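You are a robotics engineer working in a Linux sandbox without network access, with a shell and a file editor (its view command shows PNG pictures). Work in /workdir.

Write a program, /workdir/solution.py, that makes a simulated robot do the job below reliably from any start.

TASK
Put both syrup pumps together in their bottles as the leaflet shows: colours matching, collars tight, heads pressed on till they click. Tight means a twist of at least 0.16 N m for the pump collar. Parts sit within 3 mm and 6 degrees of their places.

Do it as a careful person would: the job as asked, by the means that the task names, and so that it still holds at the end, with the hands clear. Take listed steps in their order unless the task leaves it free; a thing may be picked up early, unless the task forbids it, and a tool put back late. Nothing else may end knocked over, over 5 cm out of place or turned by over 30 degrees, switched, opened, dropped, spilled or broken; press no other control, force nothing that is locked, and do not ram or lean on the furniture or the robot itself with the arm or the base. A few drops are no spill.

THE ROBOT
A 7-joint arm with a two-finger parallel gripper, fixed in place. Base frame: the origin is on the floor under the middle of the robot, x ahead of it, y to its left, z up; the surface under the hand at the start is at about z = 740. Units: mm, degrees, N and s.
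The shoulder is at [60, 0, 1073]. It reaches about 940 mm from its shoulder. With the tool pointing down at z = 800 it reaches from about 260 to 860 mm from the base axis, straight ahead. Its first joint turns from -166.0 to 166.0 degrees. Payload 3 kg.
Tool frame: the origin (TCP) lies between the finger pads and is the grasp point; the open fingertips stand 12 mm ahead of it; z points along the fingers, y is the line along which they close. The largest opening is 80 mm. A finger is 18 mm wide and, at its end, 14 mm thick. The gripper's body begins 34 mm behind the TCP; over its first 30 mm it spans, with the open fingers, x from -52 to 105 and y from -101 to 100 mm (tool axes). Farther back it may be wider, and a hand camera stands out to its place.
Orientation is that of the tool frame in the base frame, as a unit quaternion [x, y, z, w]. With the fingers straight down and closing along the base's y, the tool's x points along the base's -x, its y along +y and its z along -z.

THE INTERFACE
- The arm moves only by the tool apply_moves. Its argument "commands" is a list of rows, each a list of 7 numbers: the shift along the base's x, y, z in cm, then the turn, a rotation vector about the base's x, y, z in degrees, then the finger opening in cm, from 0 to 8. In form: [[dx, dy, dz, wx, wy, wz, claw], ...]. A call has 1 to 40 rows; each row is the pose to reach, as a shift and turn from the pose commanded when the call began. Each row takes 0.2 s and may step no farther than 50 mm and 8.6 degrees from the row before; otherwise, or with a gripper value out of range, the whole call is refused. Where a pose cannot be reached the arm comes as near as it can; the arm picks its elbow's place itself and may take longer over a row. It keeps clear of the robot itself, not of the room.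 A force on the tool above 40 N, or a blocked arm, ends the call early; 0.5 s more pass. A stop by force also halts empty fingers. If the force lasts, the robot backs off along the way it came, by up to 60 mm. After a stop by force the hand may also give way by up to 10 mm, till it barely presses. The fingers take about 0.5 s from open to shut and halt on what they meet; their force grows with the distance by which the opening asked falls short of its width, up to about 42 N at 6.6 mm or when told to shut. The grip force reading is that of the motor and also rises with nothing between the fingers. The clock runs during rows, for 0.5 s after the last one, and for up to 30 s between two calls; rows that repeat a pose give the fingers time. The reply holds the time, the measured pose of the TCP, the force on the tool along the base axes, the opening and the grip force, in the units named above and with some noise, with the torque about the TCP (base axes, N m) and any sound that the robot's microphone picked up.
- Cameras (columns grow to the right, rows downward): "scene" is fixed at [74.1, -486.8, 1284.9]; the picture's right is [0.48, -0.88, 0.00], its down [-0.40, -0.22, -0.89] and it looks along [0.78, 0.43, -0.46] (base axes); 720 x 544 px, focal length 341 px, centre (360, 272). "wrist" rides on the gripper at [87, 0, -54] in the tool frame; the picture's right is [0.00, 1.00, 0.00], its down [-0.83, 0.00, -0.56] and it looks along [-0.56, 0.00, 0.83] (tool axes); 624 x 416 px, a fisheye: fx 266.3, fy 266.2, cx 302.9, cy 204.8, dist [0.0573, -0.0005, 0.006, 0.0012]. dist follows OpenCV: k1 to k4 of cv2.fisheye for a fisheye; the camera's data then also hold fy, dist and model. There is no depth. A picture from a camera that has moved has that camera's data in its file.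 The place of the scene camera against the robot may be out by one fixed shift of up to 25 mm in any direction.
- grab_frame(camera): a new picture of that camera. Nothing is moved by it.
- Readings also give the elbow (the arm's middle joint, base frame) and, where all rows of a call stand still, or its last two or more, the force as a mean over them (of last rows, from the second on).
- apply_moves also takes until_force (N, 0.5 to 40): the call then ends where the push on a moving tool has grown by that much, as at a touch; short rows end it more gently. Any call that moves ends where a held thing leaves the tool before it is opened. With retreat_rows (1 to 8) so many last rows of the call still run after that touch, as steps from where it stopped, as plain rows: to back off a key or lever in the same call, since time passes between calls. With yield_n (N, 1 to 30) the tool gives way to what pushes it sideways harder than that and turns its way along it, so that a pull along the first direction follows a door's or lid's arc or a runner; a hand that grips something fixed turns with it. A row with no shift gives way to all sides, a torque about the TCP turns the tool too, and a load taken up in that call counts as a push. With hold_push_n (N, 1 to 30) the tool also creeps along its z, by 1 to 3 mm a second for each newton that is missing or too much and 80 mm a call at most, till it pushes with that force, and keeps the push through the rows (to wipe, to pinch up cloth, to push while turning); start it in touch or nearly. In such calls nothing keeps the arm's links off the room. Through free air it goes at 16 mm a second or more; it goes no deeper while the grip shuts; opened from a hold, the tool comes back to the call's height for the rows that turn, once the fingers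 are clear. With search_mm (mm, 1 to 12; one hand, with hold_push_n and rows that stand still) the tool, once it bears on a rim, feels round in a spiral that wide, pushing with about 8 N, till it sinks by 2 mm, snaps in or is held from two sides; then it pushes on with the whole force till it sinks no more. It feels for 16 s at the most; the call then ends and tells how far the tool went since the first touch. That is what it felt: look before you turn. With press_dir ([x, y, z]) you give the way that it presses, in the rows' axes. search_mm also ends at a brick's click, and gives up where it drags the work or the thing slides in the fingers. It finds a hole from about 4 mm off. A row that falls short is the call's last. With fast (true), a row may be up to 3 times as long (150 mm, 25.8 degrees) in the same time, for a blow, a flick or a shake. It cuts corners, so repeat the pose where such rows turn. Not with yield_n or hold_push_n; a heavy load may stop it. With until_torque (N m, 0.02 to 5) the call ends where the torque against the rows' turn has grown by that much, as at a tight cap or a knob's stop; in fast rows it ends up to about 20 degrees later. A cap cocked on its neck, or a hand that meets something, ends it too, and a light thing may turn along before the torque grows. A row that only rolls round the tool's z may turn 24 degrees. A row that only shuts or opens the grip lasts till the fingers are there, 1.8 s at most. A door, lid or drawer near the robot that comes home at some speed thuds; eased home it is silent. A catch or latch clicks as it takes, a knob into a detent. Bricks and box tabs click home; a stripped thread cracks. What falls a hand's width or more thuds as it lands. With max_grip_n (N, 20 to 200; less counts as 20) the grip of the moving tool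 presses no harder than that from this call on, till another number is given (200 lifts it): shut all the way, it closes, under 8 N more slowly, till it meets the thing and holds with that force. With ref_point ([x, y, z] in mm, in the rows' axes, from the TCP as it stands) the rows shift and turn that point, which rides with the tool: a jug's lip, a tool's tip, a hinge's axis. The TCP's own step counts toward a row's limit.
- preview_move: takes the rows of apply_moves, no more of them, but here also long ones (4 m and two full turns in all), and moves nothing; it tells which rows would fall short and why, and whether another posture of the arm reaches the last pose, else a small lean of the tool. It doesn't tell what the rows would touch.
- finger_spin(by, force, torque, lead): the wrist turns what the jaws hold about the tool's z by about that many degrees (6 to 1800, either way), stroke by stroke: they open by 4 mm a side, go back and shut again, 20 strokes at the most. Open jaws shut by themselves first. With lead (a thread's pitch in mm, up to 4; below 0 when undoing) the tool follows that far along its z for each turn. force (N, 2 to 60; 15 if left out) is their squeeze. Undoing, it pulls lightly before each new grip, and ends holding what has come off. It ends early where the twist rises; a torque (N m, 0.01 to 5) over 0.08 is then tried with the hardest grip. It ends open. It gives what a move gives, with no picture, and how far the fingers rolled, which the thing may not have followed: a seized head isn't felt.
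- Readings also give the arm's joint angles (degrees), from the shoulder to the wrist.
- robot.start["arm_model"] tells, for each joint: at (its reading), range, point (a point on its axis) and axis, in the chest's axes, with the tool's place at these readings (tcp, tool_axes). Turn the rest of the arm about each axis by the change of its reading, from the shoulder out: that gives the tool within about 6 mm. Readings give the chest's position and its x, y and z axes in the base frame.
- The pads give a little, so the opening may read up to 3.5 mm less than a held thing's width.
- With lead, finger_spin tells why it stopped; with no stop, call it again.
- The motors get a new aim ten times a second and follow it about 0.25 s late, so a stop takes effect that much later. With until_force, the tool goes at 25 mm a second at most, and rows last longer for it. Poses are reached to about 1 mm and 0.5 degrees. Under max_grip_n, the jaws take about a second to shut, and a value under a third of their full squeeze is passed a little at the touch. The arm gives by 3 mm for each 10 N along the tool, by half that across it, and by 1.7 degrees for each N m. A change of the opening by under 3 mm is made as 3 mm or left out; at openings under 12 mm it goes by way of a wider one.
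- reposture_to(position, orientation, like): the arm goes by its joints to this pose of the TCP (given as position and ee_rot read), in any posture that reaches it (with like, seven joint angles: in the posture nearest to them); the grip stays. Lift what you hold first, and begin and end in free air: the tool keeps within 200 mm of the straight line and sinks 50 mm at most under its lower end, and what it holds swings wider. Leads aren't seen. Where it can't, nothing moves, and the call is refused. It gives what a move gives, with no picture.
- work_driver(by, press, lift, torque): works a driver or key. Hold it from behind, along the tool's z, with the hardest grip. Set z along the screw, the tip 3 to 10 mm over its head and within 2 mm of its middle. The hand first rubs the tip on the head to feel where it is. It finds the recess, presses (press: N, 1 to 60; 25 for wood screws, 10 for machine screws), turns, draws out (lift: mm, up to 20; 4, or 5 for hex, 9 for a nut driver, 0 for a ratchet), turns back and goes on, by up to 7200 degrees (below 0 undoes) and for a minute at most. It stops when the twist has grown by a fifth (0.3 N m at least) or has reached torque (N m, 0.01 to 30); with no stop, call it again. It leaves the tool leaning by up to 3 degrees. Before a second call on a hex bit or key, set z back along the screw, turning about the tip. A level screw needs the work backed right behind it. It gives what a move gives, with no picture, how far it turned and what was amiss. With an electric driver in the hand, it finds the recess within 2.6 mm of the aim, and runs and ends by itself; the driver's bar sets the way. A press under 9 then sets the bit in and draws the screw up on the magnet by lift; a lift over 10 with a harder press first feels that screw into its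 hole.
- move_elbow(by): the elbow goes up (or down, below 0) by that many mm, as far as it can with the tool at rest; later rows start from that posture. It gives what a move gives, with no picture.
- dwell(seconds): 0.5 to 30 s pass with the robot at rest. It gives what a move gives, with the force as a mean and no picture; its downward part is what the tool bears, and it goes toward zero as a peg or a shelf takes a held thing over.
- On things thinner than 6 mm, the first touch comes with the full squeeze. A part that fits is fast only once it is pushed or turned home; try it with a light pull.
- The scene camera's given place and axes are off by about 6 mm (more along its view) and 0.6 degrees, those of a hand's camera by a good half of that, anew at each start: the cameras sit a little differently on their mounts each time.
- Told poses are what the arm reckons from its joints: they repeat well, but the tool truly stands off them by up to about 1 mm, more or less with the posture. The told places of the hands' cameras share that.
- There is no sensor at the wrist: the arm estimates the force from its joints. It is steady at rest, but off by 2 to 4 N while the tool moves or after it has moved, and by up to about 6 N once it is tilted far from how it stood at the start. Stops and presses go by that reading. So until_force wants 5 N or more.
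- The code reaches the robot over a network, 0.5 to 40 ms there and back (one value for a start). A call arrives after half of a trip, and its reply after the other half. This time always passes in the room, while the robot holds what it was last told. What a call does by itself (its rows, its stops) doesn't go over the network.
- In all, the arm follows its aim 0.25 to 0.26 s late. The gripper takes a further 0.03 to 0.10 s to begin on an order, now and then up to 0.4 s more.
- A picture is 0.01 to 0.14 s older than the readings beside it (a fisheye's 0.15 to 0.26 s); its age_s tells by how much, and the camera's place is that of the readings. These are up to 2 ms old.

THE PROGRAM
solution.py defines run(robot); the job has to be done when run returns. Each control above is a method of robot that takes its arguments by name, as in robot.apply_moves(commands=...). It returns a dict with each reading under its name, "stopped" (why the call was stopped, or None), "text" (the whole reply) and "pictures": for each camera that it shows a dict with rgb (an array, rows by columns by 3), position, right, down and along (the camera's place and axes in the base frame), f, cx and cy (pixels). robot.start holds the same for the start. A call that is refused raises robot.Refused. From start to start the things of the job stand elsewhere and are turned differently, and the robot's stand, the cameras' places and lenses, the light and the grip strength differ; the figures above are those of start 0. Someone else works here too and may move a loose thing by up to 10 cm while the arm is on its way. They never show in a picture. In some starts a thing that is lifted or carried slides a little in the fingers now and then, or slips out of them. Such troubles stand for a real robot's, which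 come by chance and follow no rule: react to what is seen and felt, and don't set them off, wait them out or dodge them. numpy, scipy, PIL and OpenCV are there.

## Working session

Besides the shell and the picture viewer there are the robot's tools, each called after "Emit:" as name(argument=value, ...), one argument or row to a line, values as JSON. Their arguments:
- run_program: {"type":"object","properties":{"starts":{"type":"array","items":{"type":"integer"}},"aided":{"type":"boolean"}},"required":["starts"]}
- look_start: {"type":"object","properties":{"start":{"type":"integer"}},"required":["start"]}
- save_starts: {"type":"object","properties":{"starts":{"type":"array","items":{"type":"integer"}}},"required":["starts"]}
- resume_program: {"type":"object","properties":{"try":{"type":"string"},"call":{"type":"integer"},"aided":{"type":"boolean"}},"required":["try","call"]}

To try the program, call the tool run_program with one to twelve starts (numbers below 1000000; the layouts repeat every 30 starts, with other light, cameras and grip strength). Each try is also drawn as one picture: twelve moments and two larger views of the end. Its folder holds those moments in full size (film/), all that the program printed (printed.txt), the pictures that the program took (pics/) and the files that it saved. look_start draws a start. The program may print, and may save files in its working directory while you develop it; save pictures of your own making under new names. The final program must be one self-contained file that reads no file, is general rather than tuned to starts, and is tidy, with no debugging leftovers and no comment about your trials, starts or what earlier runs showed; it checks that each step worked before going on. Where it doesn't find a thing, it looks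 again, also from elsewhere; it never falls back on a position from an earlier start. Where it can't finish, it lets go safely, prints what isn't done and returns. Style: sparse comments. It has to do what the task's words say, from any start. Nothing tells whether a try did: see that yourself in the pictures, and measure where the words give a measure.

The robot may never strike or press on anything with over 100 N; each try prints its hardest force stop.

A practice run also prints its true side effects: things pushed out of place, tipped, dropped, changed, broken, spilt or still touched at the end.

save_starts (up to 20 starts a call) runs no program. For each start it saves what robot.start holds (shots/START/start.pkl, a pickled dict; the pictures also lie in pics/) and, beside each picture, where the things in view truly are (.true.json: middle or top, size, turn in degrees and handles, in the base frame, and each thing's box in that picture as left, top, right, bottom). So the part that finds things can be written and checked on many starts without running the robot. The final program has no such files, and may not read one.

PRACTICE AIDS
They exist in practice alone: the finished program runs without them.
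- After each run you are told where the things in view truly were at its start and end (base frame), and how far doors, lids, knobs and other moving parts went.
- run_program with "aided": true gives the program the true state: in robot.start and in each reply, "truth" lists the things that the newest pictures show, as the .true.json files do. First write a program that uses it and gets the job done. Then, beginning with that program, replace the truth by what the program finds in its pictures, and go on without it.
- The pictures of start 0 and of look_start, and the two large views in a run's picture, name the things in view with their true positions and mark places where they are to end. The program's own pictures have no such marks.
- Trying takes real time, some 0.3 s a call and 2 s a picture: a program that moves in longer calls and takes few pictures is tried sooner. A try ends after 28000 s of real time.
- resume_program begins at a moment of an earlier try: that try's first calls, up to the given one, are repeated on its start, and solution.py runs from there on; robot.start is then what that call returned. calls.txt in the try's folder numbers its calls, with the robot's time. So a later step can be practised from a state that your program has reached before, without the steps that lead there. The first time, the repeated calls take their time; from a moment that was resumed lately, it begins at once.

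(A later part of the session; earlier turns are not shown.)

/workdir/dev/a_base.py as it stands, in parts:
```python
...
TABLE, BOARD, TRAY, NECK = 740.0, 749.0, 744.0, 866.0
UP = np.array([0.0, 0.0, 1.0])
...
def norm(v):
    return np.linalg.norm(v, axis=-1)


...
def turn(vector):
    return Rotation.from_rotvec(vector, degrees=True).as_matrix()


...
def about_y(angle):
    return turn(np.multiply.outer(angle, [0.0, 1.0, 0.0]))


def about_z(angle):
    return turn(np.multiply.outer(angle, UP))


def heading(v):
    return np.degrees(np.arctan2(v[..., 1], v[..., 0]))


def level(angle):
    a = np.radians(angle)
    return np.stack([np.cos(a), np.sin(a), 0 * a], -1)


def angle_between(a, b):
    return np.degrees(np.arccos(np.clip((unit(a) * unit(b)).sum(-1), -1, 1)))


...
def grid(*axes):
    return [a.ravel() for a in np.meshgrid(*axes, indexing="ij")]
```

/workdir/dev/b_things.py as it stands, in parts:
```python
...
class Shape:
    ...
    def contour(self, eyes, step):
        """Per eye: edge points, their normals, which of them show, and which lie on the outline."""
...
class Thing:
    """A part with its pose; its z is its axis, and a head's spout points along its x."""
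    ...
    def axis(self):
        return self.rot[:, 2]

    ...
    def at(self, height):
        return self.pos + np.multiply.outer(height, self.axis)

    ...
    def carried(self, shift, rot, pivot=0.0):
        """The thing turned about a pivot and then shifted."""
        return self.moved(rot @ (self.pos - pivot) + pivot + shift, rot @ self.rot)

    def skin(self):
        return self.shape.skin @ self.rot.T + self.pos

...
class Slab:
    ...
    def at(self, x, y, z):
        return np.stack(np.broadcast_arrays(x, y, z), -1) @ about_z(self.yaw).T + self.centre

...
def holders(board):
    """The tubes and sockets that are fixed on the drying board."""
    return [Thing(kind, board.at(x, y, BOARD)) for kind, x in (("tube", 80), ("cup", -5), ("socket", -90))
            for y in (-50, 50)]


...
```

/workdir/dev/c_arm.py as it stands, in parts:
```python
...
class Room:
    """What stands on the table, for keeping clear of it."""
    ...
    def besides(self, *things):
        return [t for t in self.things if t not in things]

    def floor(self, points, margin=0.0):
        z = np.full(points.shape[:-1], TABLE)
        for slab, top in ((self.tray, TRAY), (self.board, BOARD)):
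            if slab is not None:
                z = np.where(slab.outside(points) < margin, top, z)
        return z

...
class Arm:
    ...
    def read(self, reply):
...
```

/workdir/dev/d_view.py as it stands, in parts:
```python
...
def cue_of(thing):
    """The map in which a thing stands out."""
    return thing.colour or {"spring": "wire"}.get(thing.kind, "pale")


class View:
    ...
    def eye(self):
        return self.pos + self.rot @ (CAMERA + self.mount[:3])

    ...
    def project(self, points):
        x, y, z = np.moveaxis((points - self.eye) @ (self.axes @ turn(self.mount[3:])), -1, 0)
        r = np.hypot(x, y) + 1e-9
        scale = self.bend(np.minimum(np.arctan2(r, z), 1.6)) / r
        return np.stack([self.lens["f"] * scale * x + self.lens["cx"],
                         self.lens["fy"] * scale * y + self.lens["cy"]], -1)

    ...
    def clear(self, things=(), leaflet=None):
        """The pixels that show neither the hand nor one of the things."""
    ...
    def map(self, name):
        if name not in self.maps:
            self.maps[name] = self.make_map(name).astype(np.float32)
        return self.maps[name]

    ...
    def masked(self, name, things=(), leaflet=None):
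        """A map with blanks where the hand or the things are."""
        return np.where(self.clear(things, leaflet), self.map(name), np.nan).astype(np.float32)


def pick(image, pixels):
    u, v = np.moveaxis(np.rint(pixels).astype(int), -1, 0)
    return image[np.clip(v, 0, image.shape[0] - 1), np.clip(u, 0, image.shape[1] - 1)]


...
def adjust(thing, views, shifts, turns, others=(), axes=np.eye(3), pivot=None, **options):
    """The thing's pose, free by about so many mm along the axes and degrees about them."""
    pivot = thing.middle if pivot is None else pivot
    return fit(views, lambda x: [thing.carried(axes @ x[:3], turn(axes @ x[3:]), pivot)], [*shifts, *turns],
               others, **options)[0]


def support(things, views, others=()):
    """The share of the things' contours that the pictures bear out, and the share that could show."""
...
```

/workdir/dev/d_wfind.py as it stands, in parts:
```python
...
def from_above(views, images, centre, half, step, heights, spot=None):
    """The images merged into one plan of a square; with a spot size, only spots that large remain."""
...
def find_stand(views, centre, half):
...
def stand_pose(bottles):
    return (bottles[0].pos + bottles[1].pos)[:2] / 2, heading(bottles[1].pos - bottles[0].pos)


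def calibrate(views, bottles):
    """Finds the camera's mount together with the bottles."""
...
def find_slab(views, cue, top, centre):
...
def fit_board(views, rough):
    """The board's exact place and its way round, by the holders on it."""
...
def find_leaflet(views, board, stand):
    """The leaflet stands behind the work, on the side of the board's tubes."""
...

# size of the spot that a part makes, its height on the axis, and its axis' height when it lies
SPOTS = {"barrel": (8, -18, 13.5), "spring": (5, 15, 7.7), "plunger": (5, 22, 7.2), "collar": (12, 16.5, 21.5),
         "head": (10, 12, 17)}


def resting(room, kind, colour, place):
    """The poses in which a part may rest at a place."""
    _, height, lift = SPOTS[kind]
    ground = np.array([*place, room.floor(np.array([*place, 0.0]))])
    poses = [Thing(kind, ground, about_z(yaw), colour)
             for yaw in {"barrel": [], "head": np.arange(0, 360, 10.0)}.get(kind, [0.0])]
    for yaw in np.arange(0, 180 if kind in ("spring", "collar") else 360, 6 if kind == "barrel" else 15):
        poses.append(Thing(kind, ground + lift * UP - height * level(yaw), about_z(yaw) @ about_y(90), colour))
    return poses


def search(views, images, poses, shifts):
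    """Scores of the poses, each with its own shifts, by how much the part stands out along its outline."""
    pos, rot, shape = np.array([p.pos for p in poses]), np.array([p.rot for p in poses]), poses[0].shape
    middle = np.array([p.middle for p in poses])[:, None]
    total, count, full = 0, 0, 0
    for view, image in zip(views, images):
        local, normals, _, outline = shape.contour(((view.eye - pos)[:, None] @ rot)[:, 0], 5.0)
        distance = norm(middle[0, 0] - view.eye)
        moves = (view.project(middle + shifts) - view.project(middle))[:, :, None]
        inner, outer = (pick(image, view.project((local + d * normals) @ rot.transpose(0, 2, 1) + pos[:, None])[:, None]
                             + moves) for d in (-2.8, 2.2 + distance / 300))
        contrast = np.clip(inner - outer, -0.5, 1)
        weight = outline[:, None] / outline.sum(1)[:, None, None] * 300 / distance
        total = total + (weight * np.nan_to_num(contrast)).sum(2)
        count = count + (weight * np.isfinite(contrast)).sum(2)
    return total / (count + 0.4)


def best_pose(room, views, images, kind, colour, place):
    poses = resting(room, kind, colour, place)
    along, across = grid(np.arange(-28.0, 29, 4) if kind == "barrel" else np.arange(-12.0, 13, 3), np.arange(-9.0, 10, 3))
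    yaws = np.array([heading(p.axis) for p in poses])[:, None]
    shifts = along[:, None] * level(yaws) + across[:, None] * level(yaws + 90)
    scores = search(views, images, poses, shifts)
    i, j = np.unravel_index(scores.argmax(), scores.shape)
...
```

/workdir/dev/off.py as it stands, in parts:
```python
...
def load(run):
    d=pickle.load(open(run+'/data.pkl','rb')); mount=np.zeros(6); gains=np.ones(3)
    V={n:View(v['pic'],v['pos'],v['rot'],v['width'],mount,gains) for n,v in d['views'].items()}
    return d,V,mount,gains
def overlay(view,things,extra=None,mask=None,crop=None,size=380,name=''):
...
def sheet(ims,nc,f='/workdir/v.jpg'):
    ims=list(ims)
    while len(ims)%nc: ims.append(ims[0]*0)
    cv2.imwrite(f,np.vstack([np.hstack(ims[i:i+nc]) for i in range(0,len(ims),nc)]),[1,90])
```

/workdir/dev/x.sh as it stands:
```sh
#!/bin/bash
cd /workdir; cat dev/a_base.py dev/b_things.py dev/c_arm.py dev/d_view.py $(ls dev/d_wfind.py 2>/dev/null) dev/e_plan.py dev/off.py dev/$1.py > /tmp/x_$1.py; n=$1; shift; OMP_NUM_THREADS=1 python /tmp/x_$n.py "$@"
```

View /workdir/v.jpg

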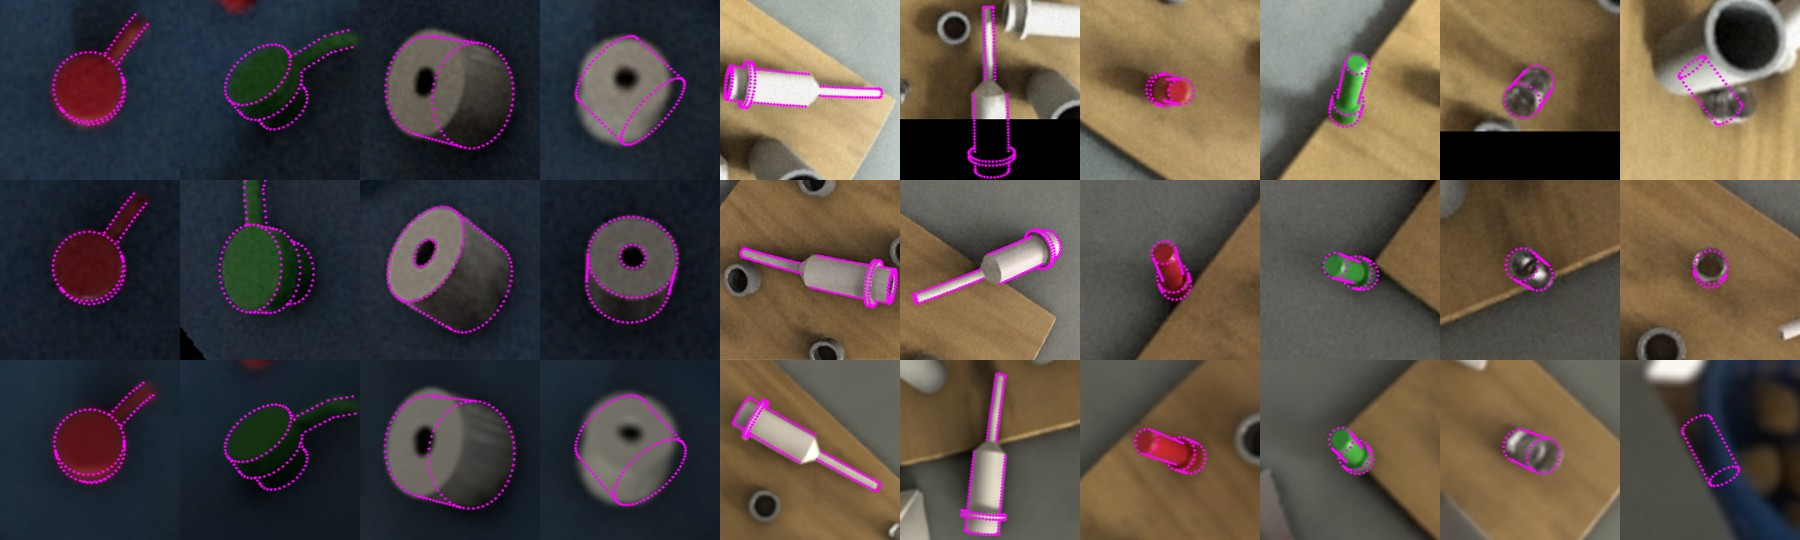

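```bash
cd /workdir && python - <<'E'
s=open('dev/d_wfind.py').read()
a=s.index('# size of the spot')
s=s[:a]+'''# size of the spot that a part makes, its height on the axis, and its axis' height when it lies
SPOTS = {"barrel": (8, -18, 13.5), "spring": (5, 15, 7.7), "plunger": (5, 22, 7.2), "collar": (12, 16.5, 21.5),
         "head": (10, 12, 17)}


def resting(room, kind, colour, place):
    """The ways in which a part may rest at a place, each as a list of poses."""
    _, height, lift = SPOTS[kind]
    ground = np.array([*place[:2], room.floor(place)])
    yaws = np.arange(0, 180 if kind == "spring" else 360, 6.0 if kind == "barrel" else 15.0)
    ways = [[Thing(kind, ground + lift * UP - height * level(a), about_z(a) @ about_y(90), colour) for a in yaws]]
    if kind != "barrel":
        ways.append([Thing(kind, ground, about_z(a), colour) for a in (yaws if kind == "head" else [0.0])])
    return ways


def search(views, images, poses, shifts):
    """Scores of the poses, each with its own shifts, by how much the part stands out along its outline."""
    pos, rot, shape = np.array([p.pos for p in poses]), np.array([p.rot for p in poses]), poses[0].shape
    middle = np.array([p.middle for p in poses])[:, None]
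    total, count = 0, 0
    for view, image in zip(views, images):
        local, normals, _, outline = shape.contour(((view.eye - pos)[:, None] @ rot)[:, 0], 5.0)
        distance = norm(middle[0, 0] - view.eye)
        moves = (view.project(middle + shifts) - view.project(middle))[:, :, None]
        inner, outer = (pick(image, view.project((local + d * normals) @ rot.transpose(0, 2, 1) + pos[:, None])[:, None]
                             + moves) for d in (-2.8, 2.2 + distance / 300))
        contrast = np.clip(inner - outer, -0.5, 1)
        weight = outline[:, None] / outline.sum(1)[:, None, None] * 300 / distance
        total = total + (weight * np.nan_to_num(contrast)).sum(2)
        count = count + (weight * np.isfinite(contrast)).sum(2)
    return total / (count + 0.4)


def best_pose(views, images, poses):
    kind = poses[0].kind
    along, across = grid(np.arange(-28.0, 29, 4) if kind == "barrel" else np.arange(-12.0, 13, 3), np.arange(-12.0, 13, 3))
    yaws = np.array([heading(p.axis) for p in poses])[:, None]
    shifts = along[:, None] * level(yaws) + across[:, None] * level(yaws + 90)
    scores = search(views, images, poses, shifts)
    i, j = np.unravel_index(scores.argmax(), scores.shape)
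    part = poses[i].carried(shifts[i, j], np.eye(3))
    swings = [(0, 0)] if abs(part.axis[2]) > 0.7 else zip(*grid((-4, 0, 4), (-7, 0, 7)))
    poses = [part.carried(0, about_z(a) @ turn(b * part.rot[:, 1]), part.at(SPOTS[kind][1])) for a, b in swings]
    shifts = np.stack(grid(*[np.arange(-4.5, 5, 1.5)] * 2, [-6.0, -3, 0, 3] if len(views) > 1 else [0.0]), 1)
    scores = search(views, images, poses, np.tile(shifts, (len(poses), 1, 1))) - np.abs(shifts[:, 2]) / 300
    i, j = np.unravel_index(scores.argmax(), scores.shape)
    return scores[i, j], poses[i].carried(shifts[j], np.eye(3))


def settle(room, part, views, others):
    """The exact pose of a part that rests on the table."""
    if abs(part.axis[2]) < 0.95:
        return adjust(part, views, (5, 5, 3), (5, 5, 5), others, pivot=part.at(SPOTS[part.kind][1]))
    spin = (0, 0, 8 * (part.kind == "head"))
    part = adjust(part, views, (5, 5, 4 * (len(views) > 1)), spin, others)
    drops = room.floor(part.pos + 4 * level(np.arange(0, 360, 45.0))) - part.skin()[:, 2].min()
    return adjust(part.carried(drops[np.abs(drops).argmin()] * UP, np.eye(3)), views, (3, 3, 0), spin, others,
                  reaches=(3, 2, 1))


def nearest_views(views, place, count=5):
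    worth = [pick(v.map("open"), v.project(place)) / norm(v.eye - place) for v in views]
    return [views[i] for i in np.argsort(worth)[::-1][:count] if worth[i] > 0]


class Hunt:
    """The search for one kind of part in some pictures."""

    def __init__(self, room, views, kind, colour, skip=()):
        self.room, self.views, self.kind, self.colour = room, views, kind, colour
        self.others = room.besides(*skip)
        cue = cue_of(Thing(kind, UP, None, colour))
        self.images = {v: v.masked(cue, self.others, room.leaflet) for v in views}

    def places(self, centre, half):
        """Where something like the part shows within a square, the likeliest first."""
        points, plan = from_above(self.views, self.images.values(), centre, half, 4, (754, 766), SPOTS[self.kind][0])
        plan[np.abs(norm(points - self.room.kin.shoulder[:2]) - 600) > 370] = 0
        peaks = (plan == ndimage.maximum_filter(plan, 7)) & (plan > 0.04)
        worth = plan[peaks] / (1 + (norm(points[peaks] - centre[:2]) / 400) ** 2)
        found = []
        for place in points[peaks][np.argsort(-worth)[:10]]:
            score, part = max(self.poses(np.append(place, 760)), key=lambda f: f[0], default=(0, None))
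            if score > 0.15:
                found.append((score / (1 + (norm(place - centre[:2]) / 700) ** 2), part.at(SPOTS[self.kind][1])))
        return [place for _, place in sorted(found, key=lambda f: -f[0])]

    def poses(self, place):
        views = nearest_views(self.views, place)
        return [best_pose(views, [self.images[v] for v in views], poses)
                for poses in resting(self.room, self.kind, self.colour, place) if views]

    def judge(self, place):
        """The part's likeliest pose at a place, and a mark for it: above 1 it is surely there."""
        best, poses = (0, None), self.poses(place)
        for score, part in poses:
            if score > 0.6 * max(s for s, _ in poses):
                views = nearest_views(self.views, part.middle)
                part = settle(self.room, part, views, self.others)
                part.views = views
                mark = score + support([part], views, self.others)[0] + 0.1 * (part.axis[2] > 0.9)
                log("     judge", part, part.middle, part.axis * 10, "%.2f %.2f" % (score, mark))
                best = max(best, (mark, part), key=lambda f: f[0])
        return best


'''
open('dev/d_wfind.py','w').write(s)
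E
cat > dev/t3.py <<'E'
ims=[]
for run in sys.argv[1:]:
    d,V,mount,gains=load(run); T=lambda n:[t for t in d['truth'] if t['name']==n]
    print('==',run); t0=time.time(); _log=log; log=lambda *a:None
    room=Room(d['start'])
    O=[V['o%d'%i] for i in range(6)]; K=[V['k%d'%i] for i in range(4)]; M=[V['m%d'%i] for i in range(4)]
    px=np.concatenate([v.rgb[v.clear()] for v in O[:3]]).astype(float)+5
    gains[:]=np.median(px[:,1:2]/px,0)
    B=find_stand(O[:3],(550,0),600); B=calibrate(K+O[3:],B)
    for v in V.values(): v.maps.pop('open',0)
    S=stand_pose(B)[0]
    room.tray=find_slab(O,'blue',TRAY,S); b=find_slab(O,'wood',BOARD,S); room.board=b=fit_board(O[3:],b); room.leaflet=l=find_leaflet(O,b,S)
    room.stacks={b.colour:[b] for b in B}; room.holders=holders(b)
    for kind,colour,n in (('barrel',None,2),('plunger','red',1),('plunger','green',1),('collar',None,2)):
        H=Hunt(room,O[3:]+K+M,kind,colour)
        for p in H.places(room.tray.centre if kind=='collar' else b.centre,400)[:n]:
            m,part=H.judge(p); room.loose.append(part); print(part,part.middle,part.axis*10,'%.2f'%m)
    log=_log
    print('springs',[t['centre'] for t in T('pump spring')],np.array(Hunt(room,O[3:]+K+M,'spring',None).places(b.centre,400)))
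    for j in (0,1):
        vs=[V['s%da'%j],V['s%db'%j]]; H=Hunt(room,vs,'spring',None); c=np.array(T('pump spring')[j]['centre']); print(' true',c)
        m,part=H.judge(c+[5,-5,0]); ims+=[overlay(v,[part],crop=(part.middle,45),size=225) for v in vs]
        print(' false')
        for p in H.places(c,120):
            if min(norm(p-t['centre']) for t in T('pump spring'))>25: H.judge(p)
sheet(ims,8)
E
dev/x.sh t3 runs/010_start{0,7,17}
```

```text
== runs/010_start0
barrel [ 547.2 -367.4  760.9] [9.  4.4 0.8] 1.48
barrel [ 579.1 -288.3  760.4] [-5.8  8.1  0.9] 1.37
red plunger [ 685.  -160.8  773.8] [ 0.  0. 10.] 1.62
green plunger [ 764.3 -262.4  773.8] [ 0.  0. 10.] 1.63
collar [669.8 280.  760.5] [ 0.  0. 10.] 1.54
collar [668.8 381.2 760.5] [ 0.  0. 10.] 1.52
springs [[632.0, -247.0, 764.0], [522.0, -228.0, 764.0]] [[ 630.2 -247.6  764. ]
 [ 519.2 -228.1  764. ]
 [ 248.8 -651.8  747.7]
 [ 424.2 -629.6  755. ]
 [ 757.2 -124.1  747.7]
 [ 226.2 -603.6  747.7]
 [ 632.5 -638.   747.7]
 [ 660.2 -603.5  747.7]
 [ 767.2 -295.6  756.7]]
 true [ 632. -247.  764.]
     judge spring [ 633.3 -238.6  756. ] [ 1.6  9.8 -1.2] 0.38 0.77
     judge spring [ 631.6 -246.7  764. ] [ 0.  0. 10.] 0.45 1.02
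 false
 true [ 522. -228.  764.]
     judge spring [ 525.4 -218.9  755.2] [ 4.2  9.  -0.2] 0.39 0.76
     judge spring [ 522.7 -225.2  764. ] [ 0.  0. 10.] 0.35 0.79
 false
     judge spring [ 434.5 -150.8  747.6] [0.8 9.9 1.2] 0.24 0.46
     judge spring [ 434.9 -152.9  748.7] [0.8 9.9 1.2] 0.22 0.45
== runs/010_start7
barrel [ 661.5 -246.   759.9] [-8.6 -5.   1. ] 1.65
barrel [ 535.4 -388.9  760.1] [-6.1 -7.8 -1.1] 1.55
red plunger [ 768.6 -171.9  764.8] [ 0.  0. 10.] 1.50
green plunger [ 761.7 -101.9  764.8] [ 0.  0. 10.] 1.64
collar [670.4 279.2 760.5] [ 0.  0. 10.] 1.78
collar [670.6 379.1 760.5] [ 0.  0. 10.] 1.74
springs [[463.0, -239.0, 764.0], [620.0, -348.0, 764.0]] [[ 462.5 -238.4  764. ]
 [ 619.5 -347.4  764. ]
 [ 705.  -600.4  750.7]
 [ 290.2 -598.6  750.7]
 [ 253.8 -644.4  747.7]
 [ 431.  -598.4  758. ]
 [ 533.2  -59.   747.7]
 [ 553.9 -597.4  750.7]
 [ 226.5 -599.4  755. ]
 [ 221.5 -518.9  750.7]]
 true [ 463. -239.  764.]
     judge spring [ 470.8 -238.1  753. ] [10.   0.6  0.4] 0.47 0.95
     judge spring [ 462.  -239.2  764. ] [ 0.  0. 10.] 0.65 1.25
 false
 true [ 620. -348.  764.]
     judge spring [ 623.5 -343.4  757.2] [ 7.8  6.2 -0.5] 0.51 0.99
     judge spring [ 618.9 -348.7  764. ] [ 0.  0. 10.] 0.73 1.45
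 false
     judge spring [ 606.7 -316.4  757.3] [-1.8  9.8  0.1] 0.23 0.35
     judge spring [ 605. -324.  764.] [ 0.  0. 10.] 0.14 0.34
== runs/010_start17
barrel [ 300.8 -588.   762.8] [ 8.7 -4.8  0.6] 1.39
barrel [ 256.4 -394.7  754.6] [-4.7  8.8  0.4] 1.53
red plunger [ 437.6 -594.   773.8] [ 0.  0. 10.] 1.47
green plunger [ 555.5 -496.7  773.8] [ 0.  0. 10.] 1.56
collar [ 778.2 -170.9  760.5] [ 0.  0. 10.] 1.66
collar [848.7 -99.6 760.5] [ 0.  0. 10.] 1.46
springs [[228.0, -520.0, 764.0], [375.0, -432.0, 764.0]] [[ 226.5 -519.   758. ]
 [ 374.5 -429.5  764. ]
 [ 186.9 -829.3  747.7]
 [ -11.1 -631.6  750.7]
 [ 659.7 -453.3  747.7]
 [ 276.5 -420.5  764. ]
 [  98.  -737.   747.7]
 [ 162.9 -809.6  747.7]]
 true [ 228. -520.  764.]
     judge spring [ 235.5 -519.8  754.4] [ 9.9  0.7 -1.1] 0.38 0.68
     judge spring [ 226.3 -520.4  764. ] [ 0.  0. 10.] 0.45 0.95
 false
 true [ 375. -432.  764.]
     judge spring [ 371.6 -429.8  756.2] [-9.   4.2 -1.2] 0.29 0.49
     judge spring [ 373.6 -431.8  764. ] [ 0.  0. 10.] 0.38 0.87
 false
```

View /workdir/v.jpg

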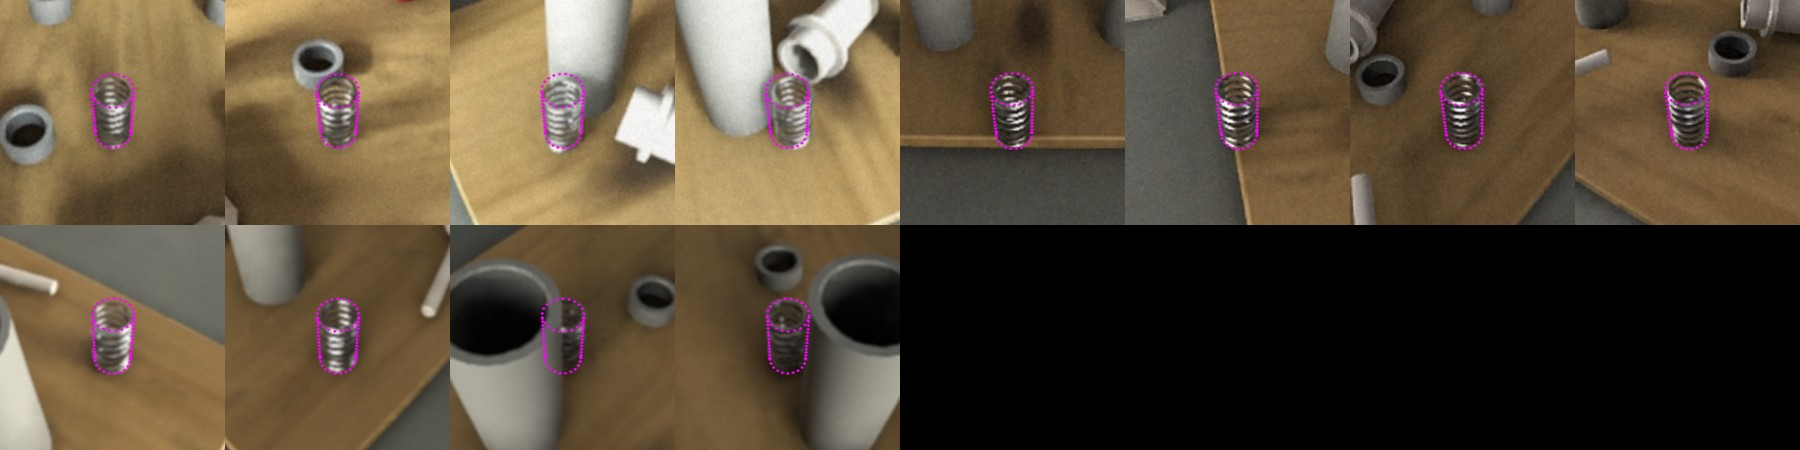

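```bash
cd /workdir && cat > dev/t4.py <<'E'
def coils(view,part,pitch):
    eye=(view.eye-part.pos)@part.rot
    a,h=np.meshgrid(heading(eye)+np.arange(-60,61,12.),np.arange(1,29.1,.5),indexing='ij')
    P=(7*level(a)+h[...,None]*UP)@part.rot.T+part.pos
    u,v=np.moveaxis(view.project(P),-1,0).astype('f4')
    I=cv2.remap(np.log(view.rgb.astype('f4').mean(2)+25),u,v,cv2.INTER_CUBIC)
    I=I-ndimage.gaussian_filter1d(I,4,1)
    z=(I*np.exp(2j*np.pi*h/pitch)).mean(1)
    return [np.abs(z).mean()*1.41/(I.std()+.02),np.abs((z*np.exp(1j*np.radians(a[:,0]))).mean())*1.41/(I.std()+.02),np.abs((z*np.exp(-1j*np.radians(a[:,0]))).mean())*1.41/(I.std()+.02)]
MT={0:([-6.1,-0.3,2.7,-0.1,-0.1,0.3],[.98,0,0]),7:([3.,-5.7,5.2,-0.1,0.4,0.1],[0,1.08,0]),17:([4.9,-0.1,-4.4,-0.2,0.,-0.1],[1.45,.4,0])}
pit=np.arange(3.2,5.7,.2); print(pit)
for s in MT:
    d,V,mount,gains=load(f'runs/010_start{s}'); mount[:]=MT[s][0]
    for j,t in enumerate([t for t in d['truth'] if t['name']=='pump spring']):
        p=Thing('spring',np.array(t['centre'])-MT[s][1]-15*UP)
        for n in 'ab':
            v=V['s%d%s'%(j,n)]; R=np.array([coils(v,p,q) for q in pit]); print(s,j,n,(R[:,0]*100).astype(int),(R[:,1:].max(0)*100).astype(int),'el',int(90-angle_between(v.eye-p.middle,UP)))
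E
dev/x.sh t4
```

```text
[3.2 3.4 3.6 3.8 4.  4.2 4.4 4.6 4.8 5.  5.2 5.4 5.6]
0 0 a [ 7  8 11 11 24 35 39 39 39 40 42 42 38] [22 36] el 56
0 0 b [ 8  9  8 12 22 37 49 52 47 41 39 39 38] [43 31] el 56
0 1 a [ 7  9 10 10 23 41 51 49 41 30 25 26 28] [23 40] el 56
0 1 b [ 6  7  8 12 22 36 45 45 37 26 22 23 28] [22 36] el 57
7 0 a [15 12 15 12 27 43 52 53 50 42 34 27 21] [26 31] el 52
7 0 b [10 10 14 13 29 51 63 61 49 35 28 30 32] [ 5 32] el 53
7 1 a [ 7 19 16 16 41 58 62 56 45 33 23 16 12] [12 35] el 53
7 1 b [ 8  9 13 22 42 58 63 57 45 35 30 32 32] [35 58] el 52
17 0 a [ 5  6  5  6 15 27 39 47 48 45 39 32 25] [31 34] el 54
17 0 b [ 7  5 13  8 19 40 50 47 38 30 29 29 26] [45 38] el 54
17 1 a [ 5  5  8 11 15 22 27 30 29 27 23 21 21] [20 12] el 55
17 1 b [ 8 13 16 12 21 34 42 41 37 38 40 37 32] [14 23] el 54
```

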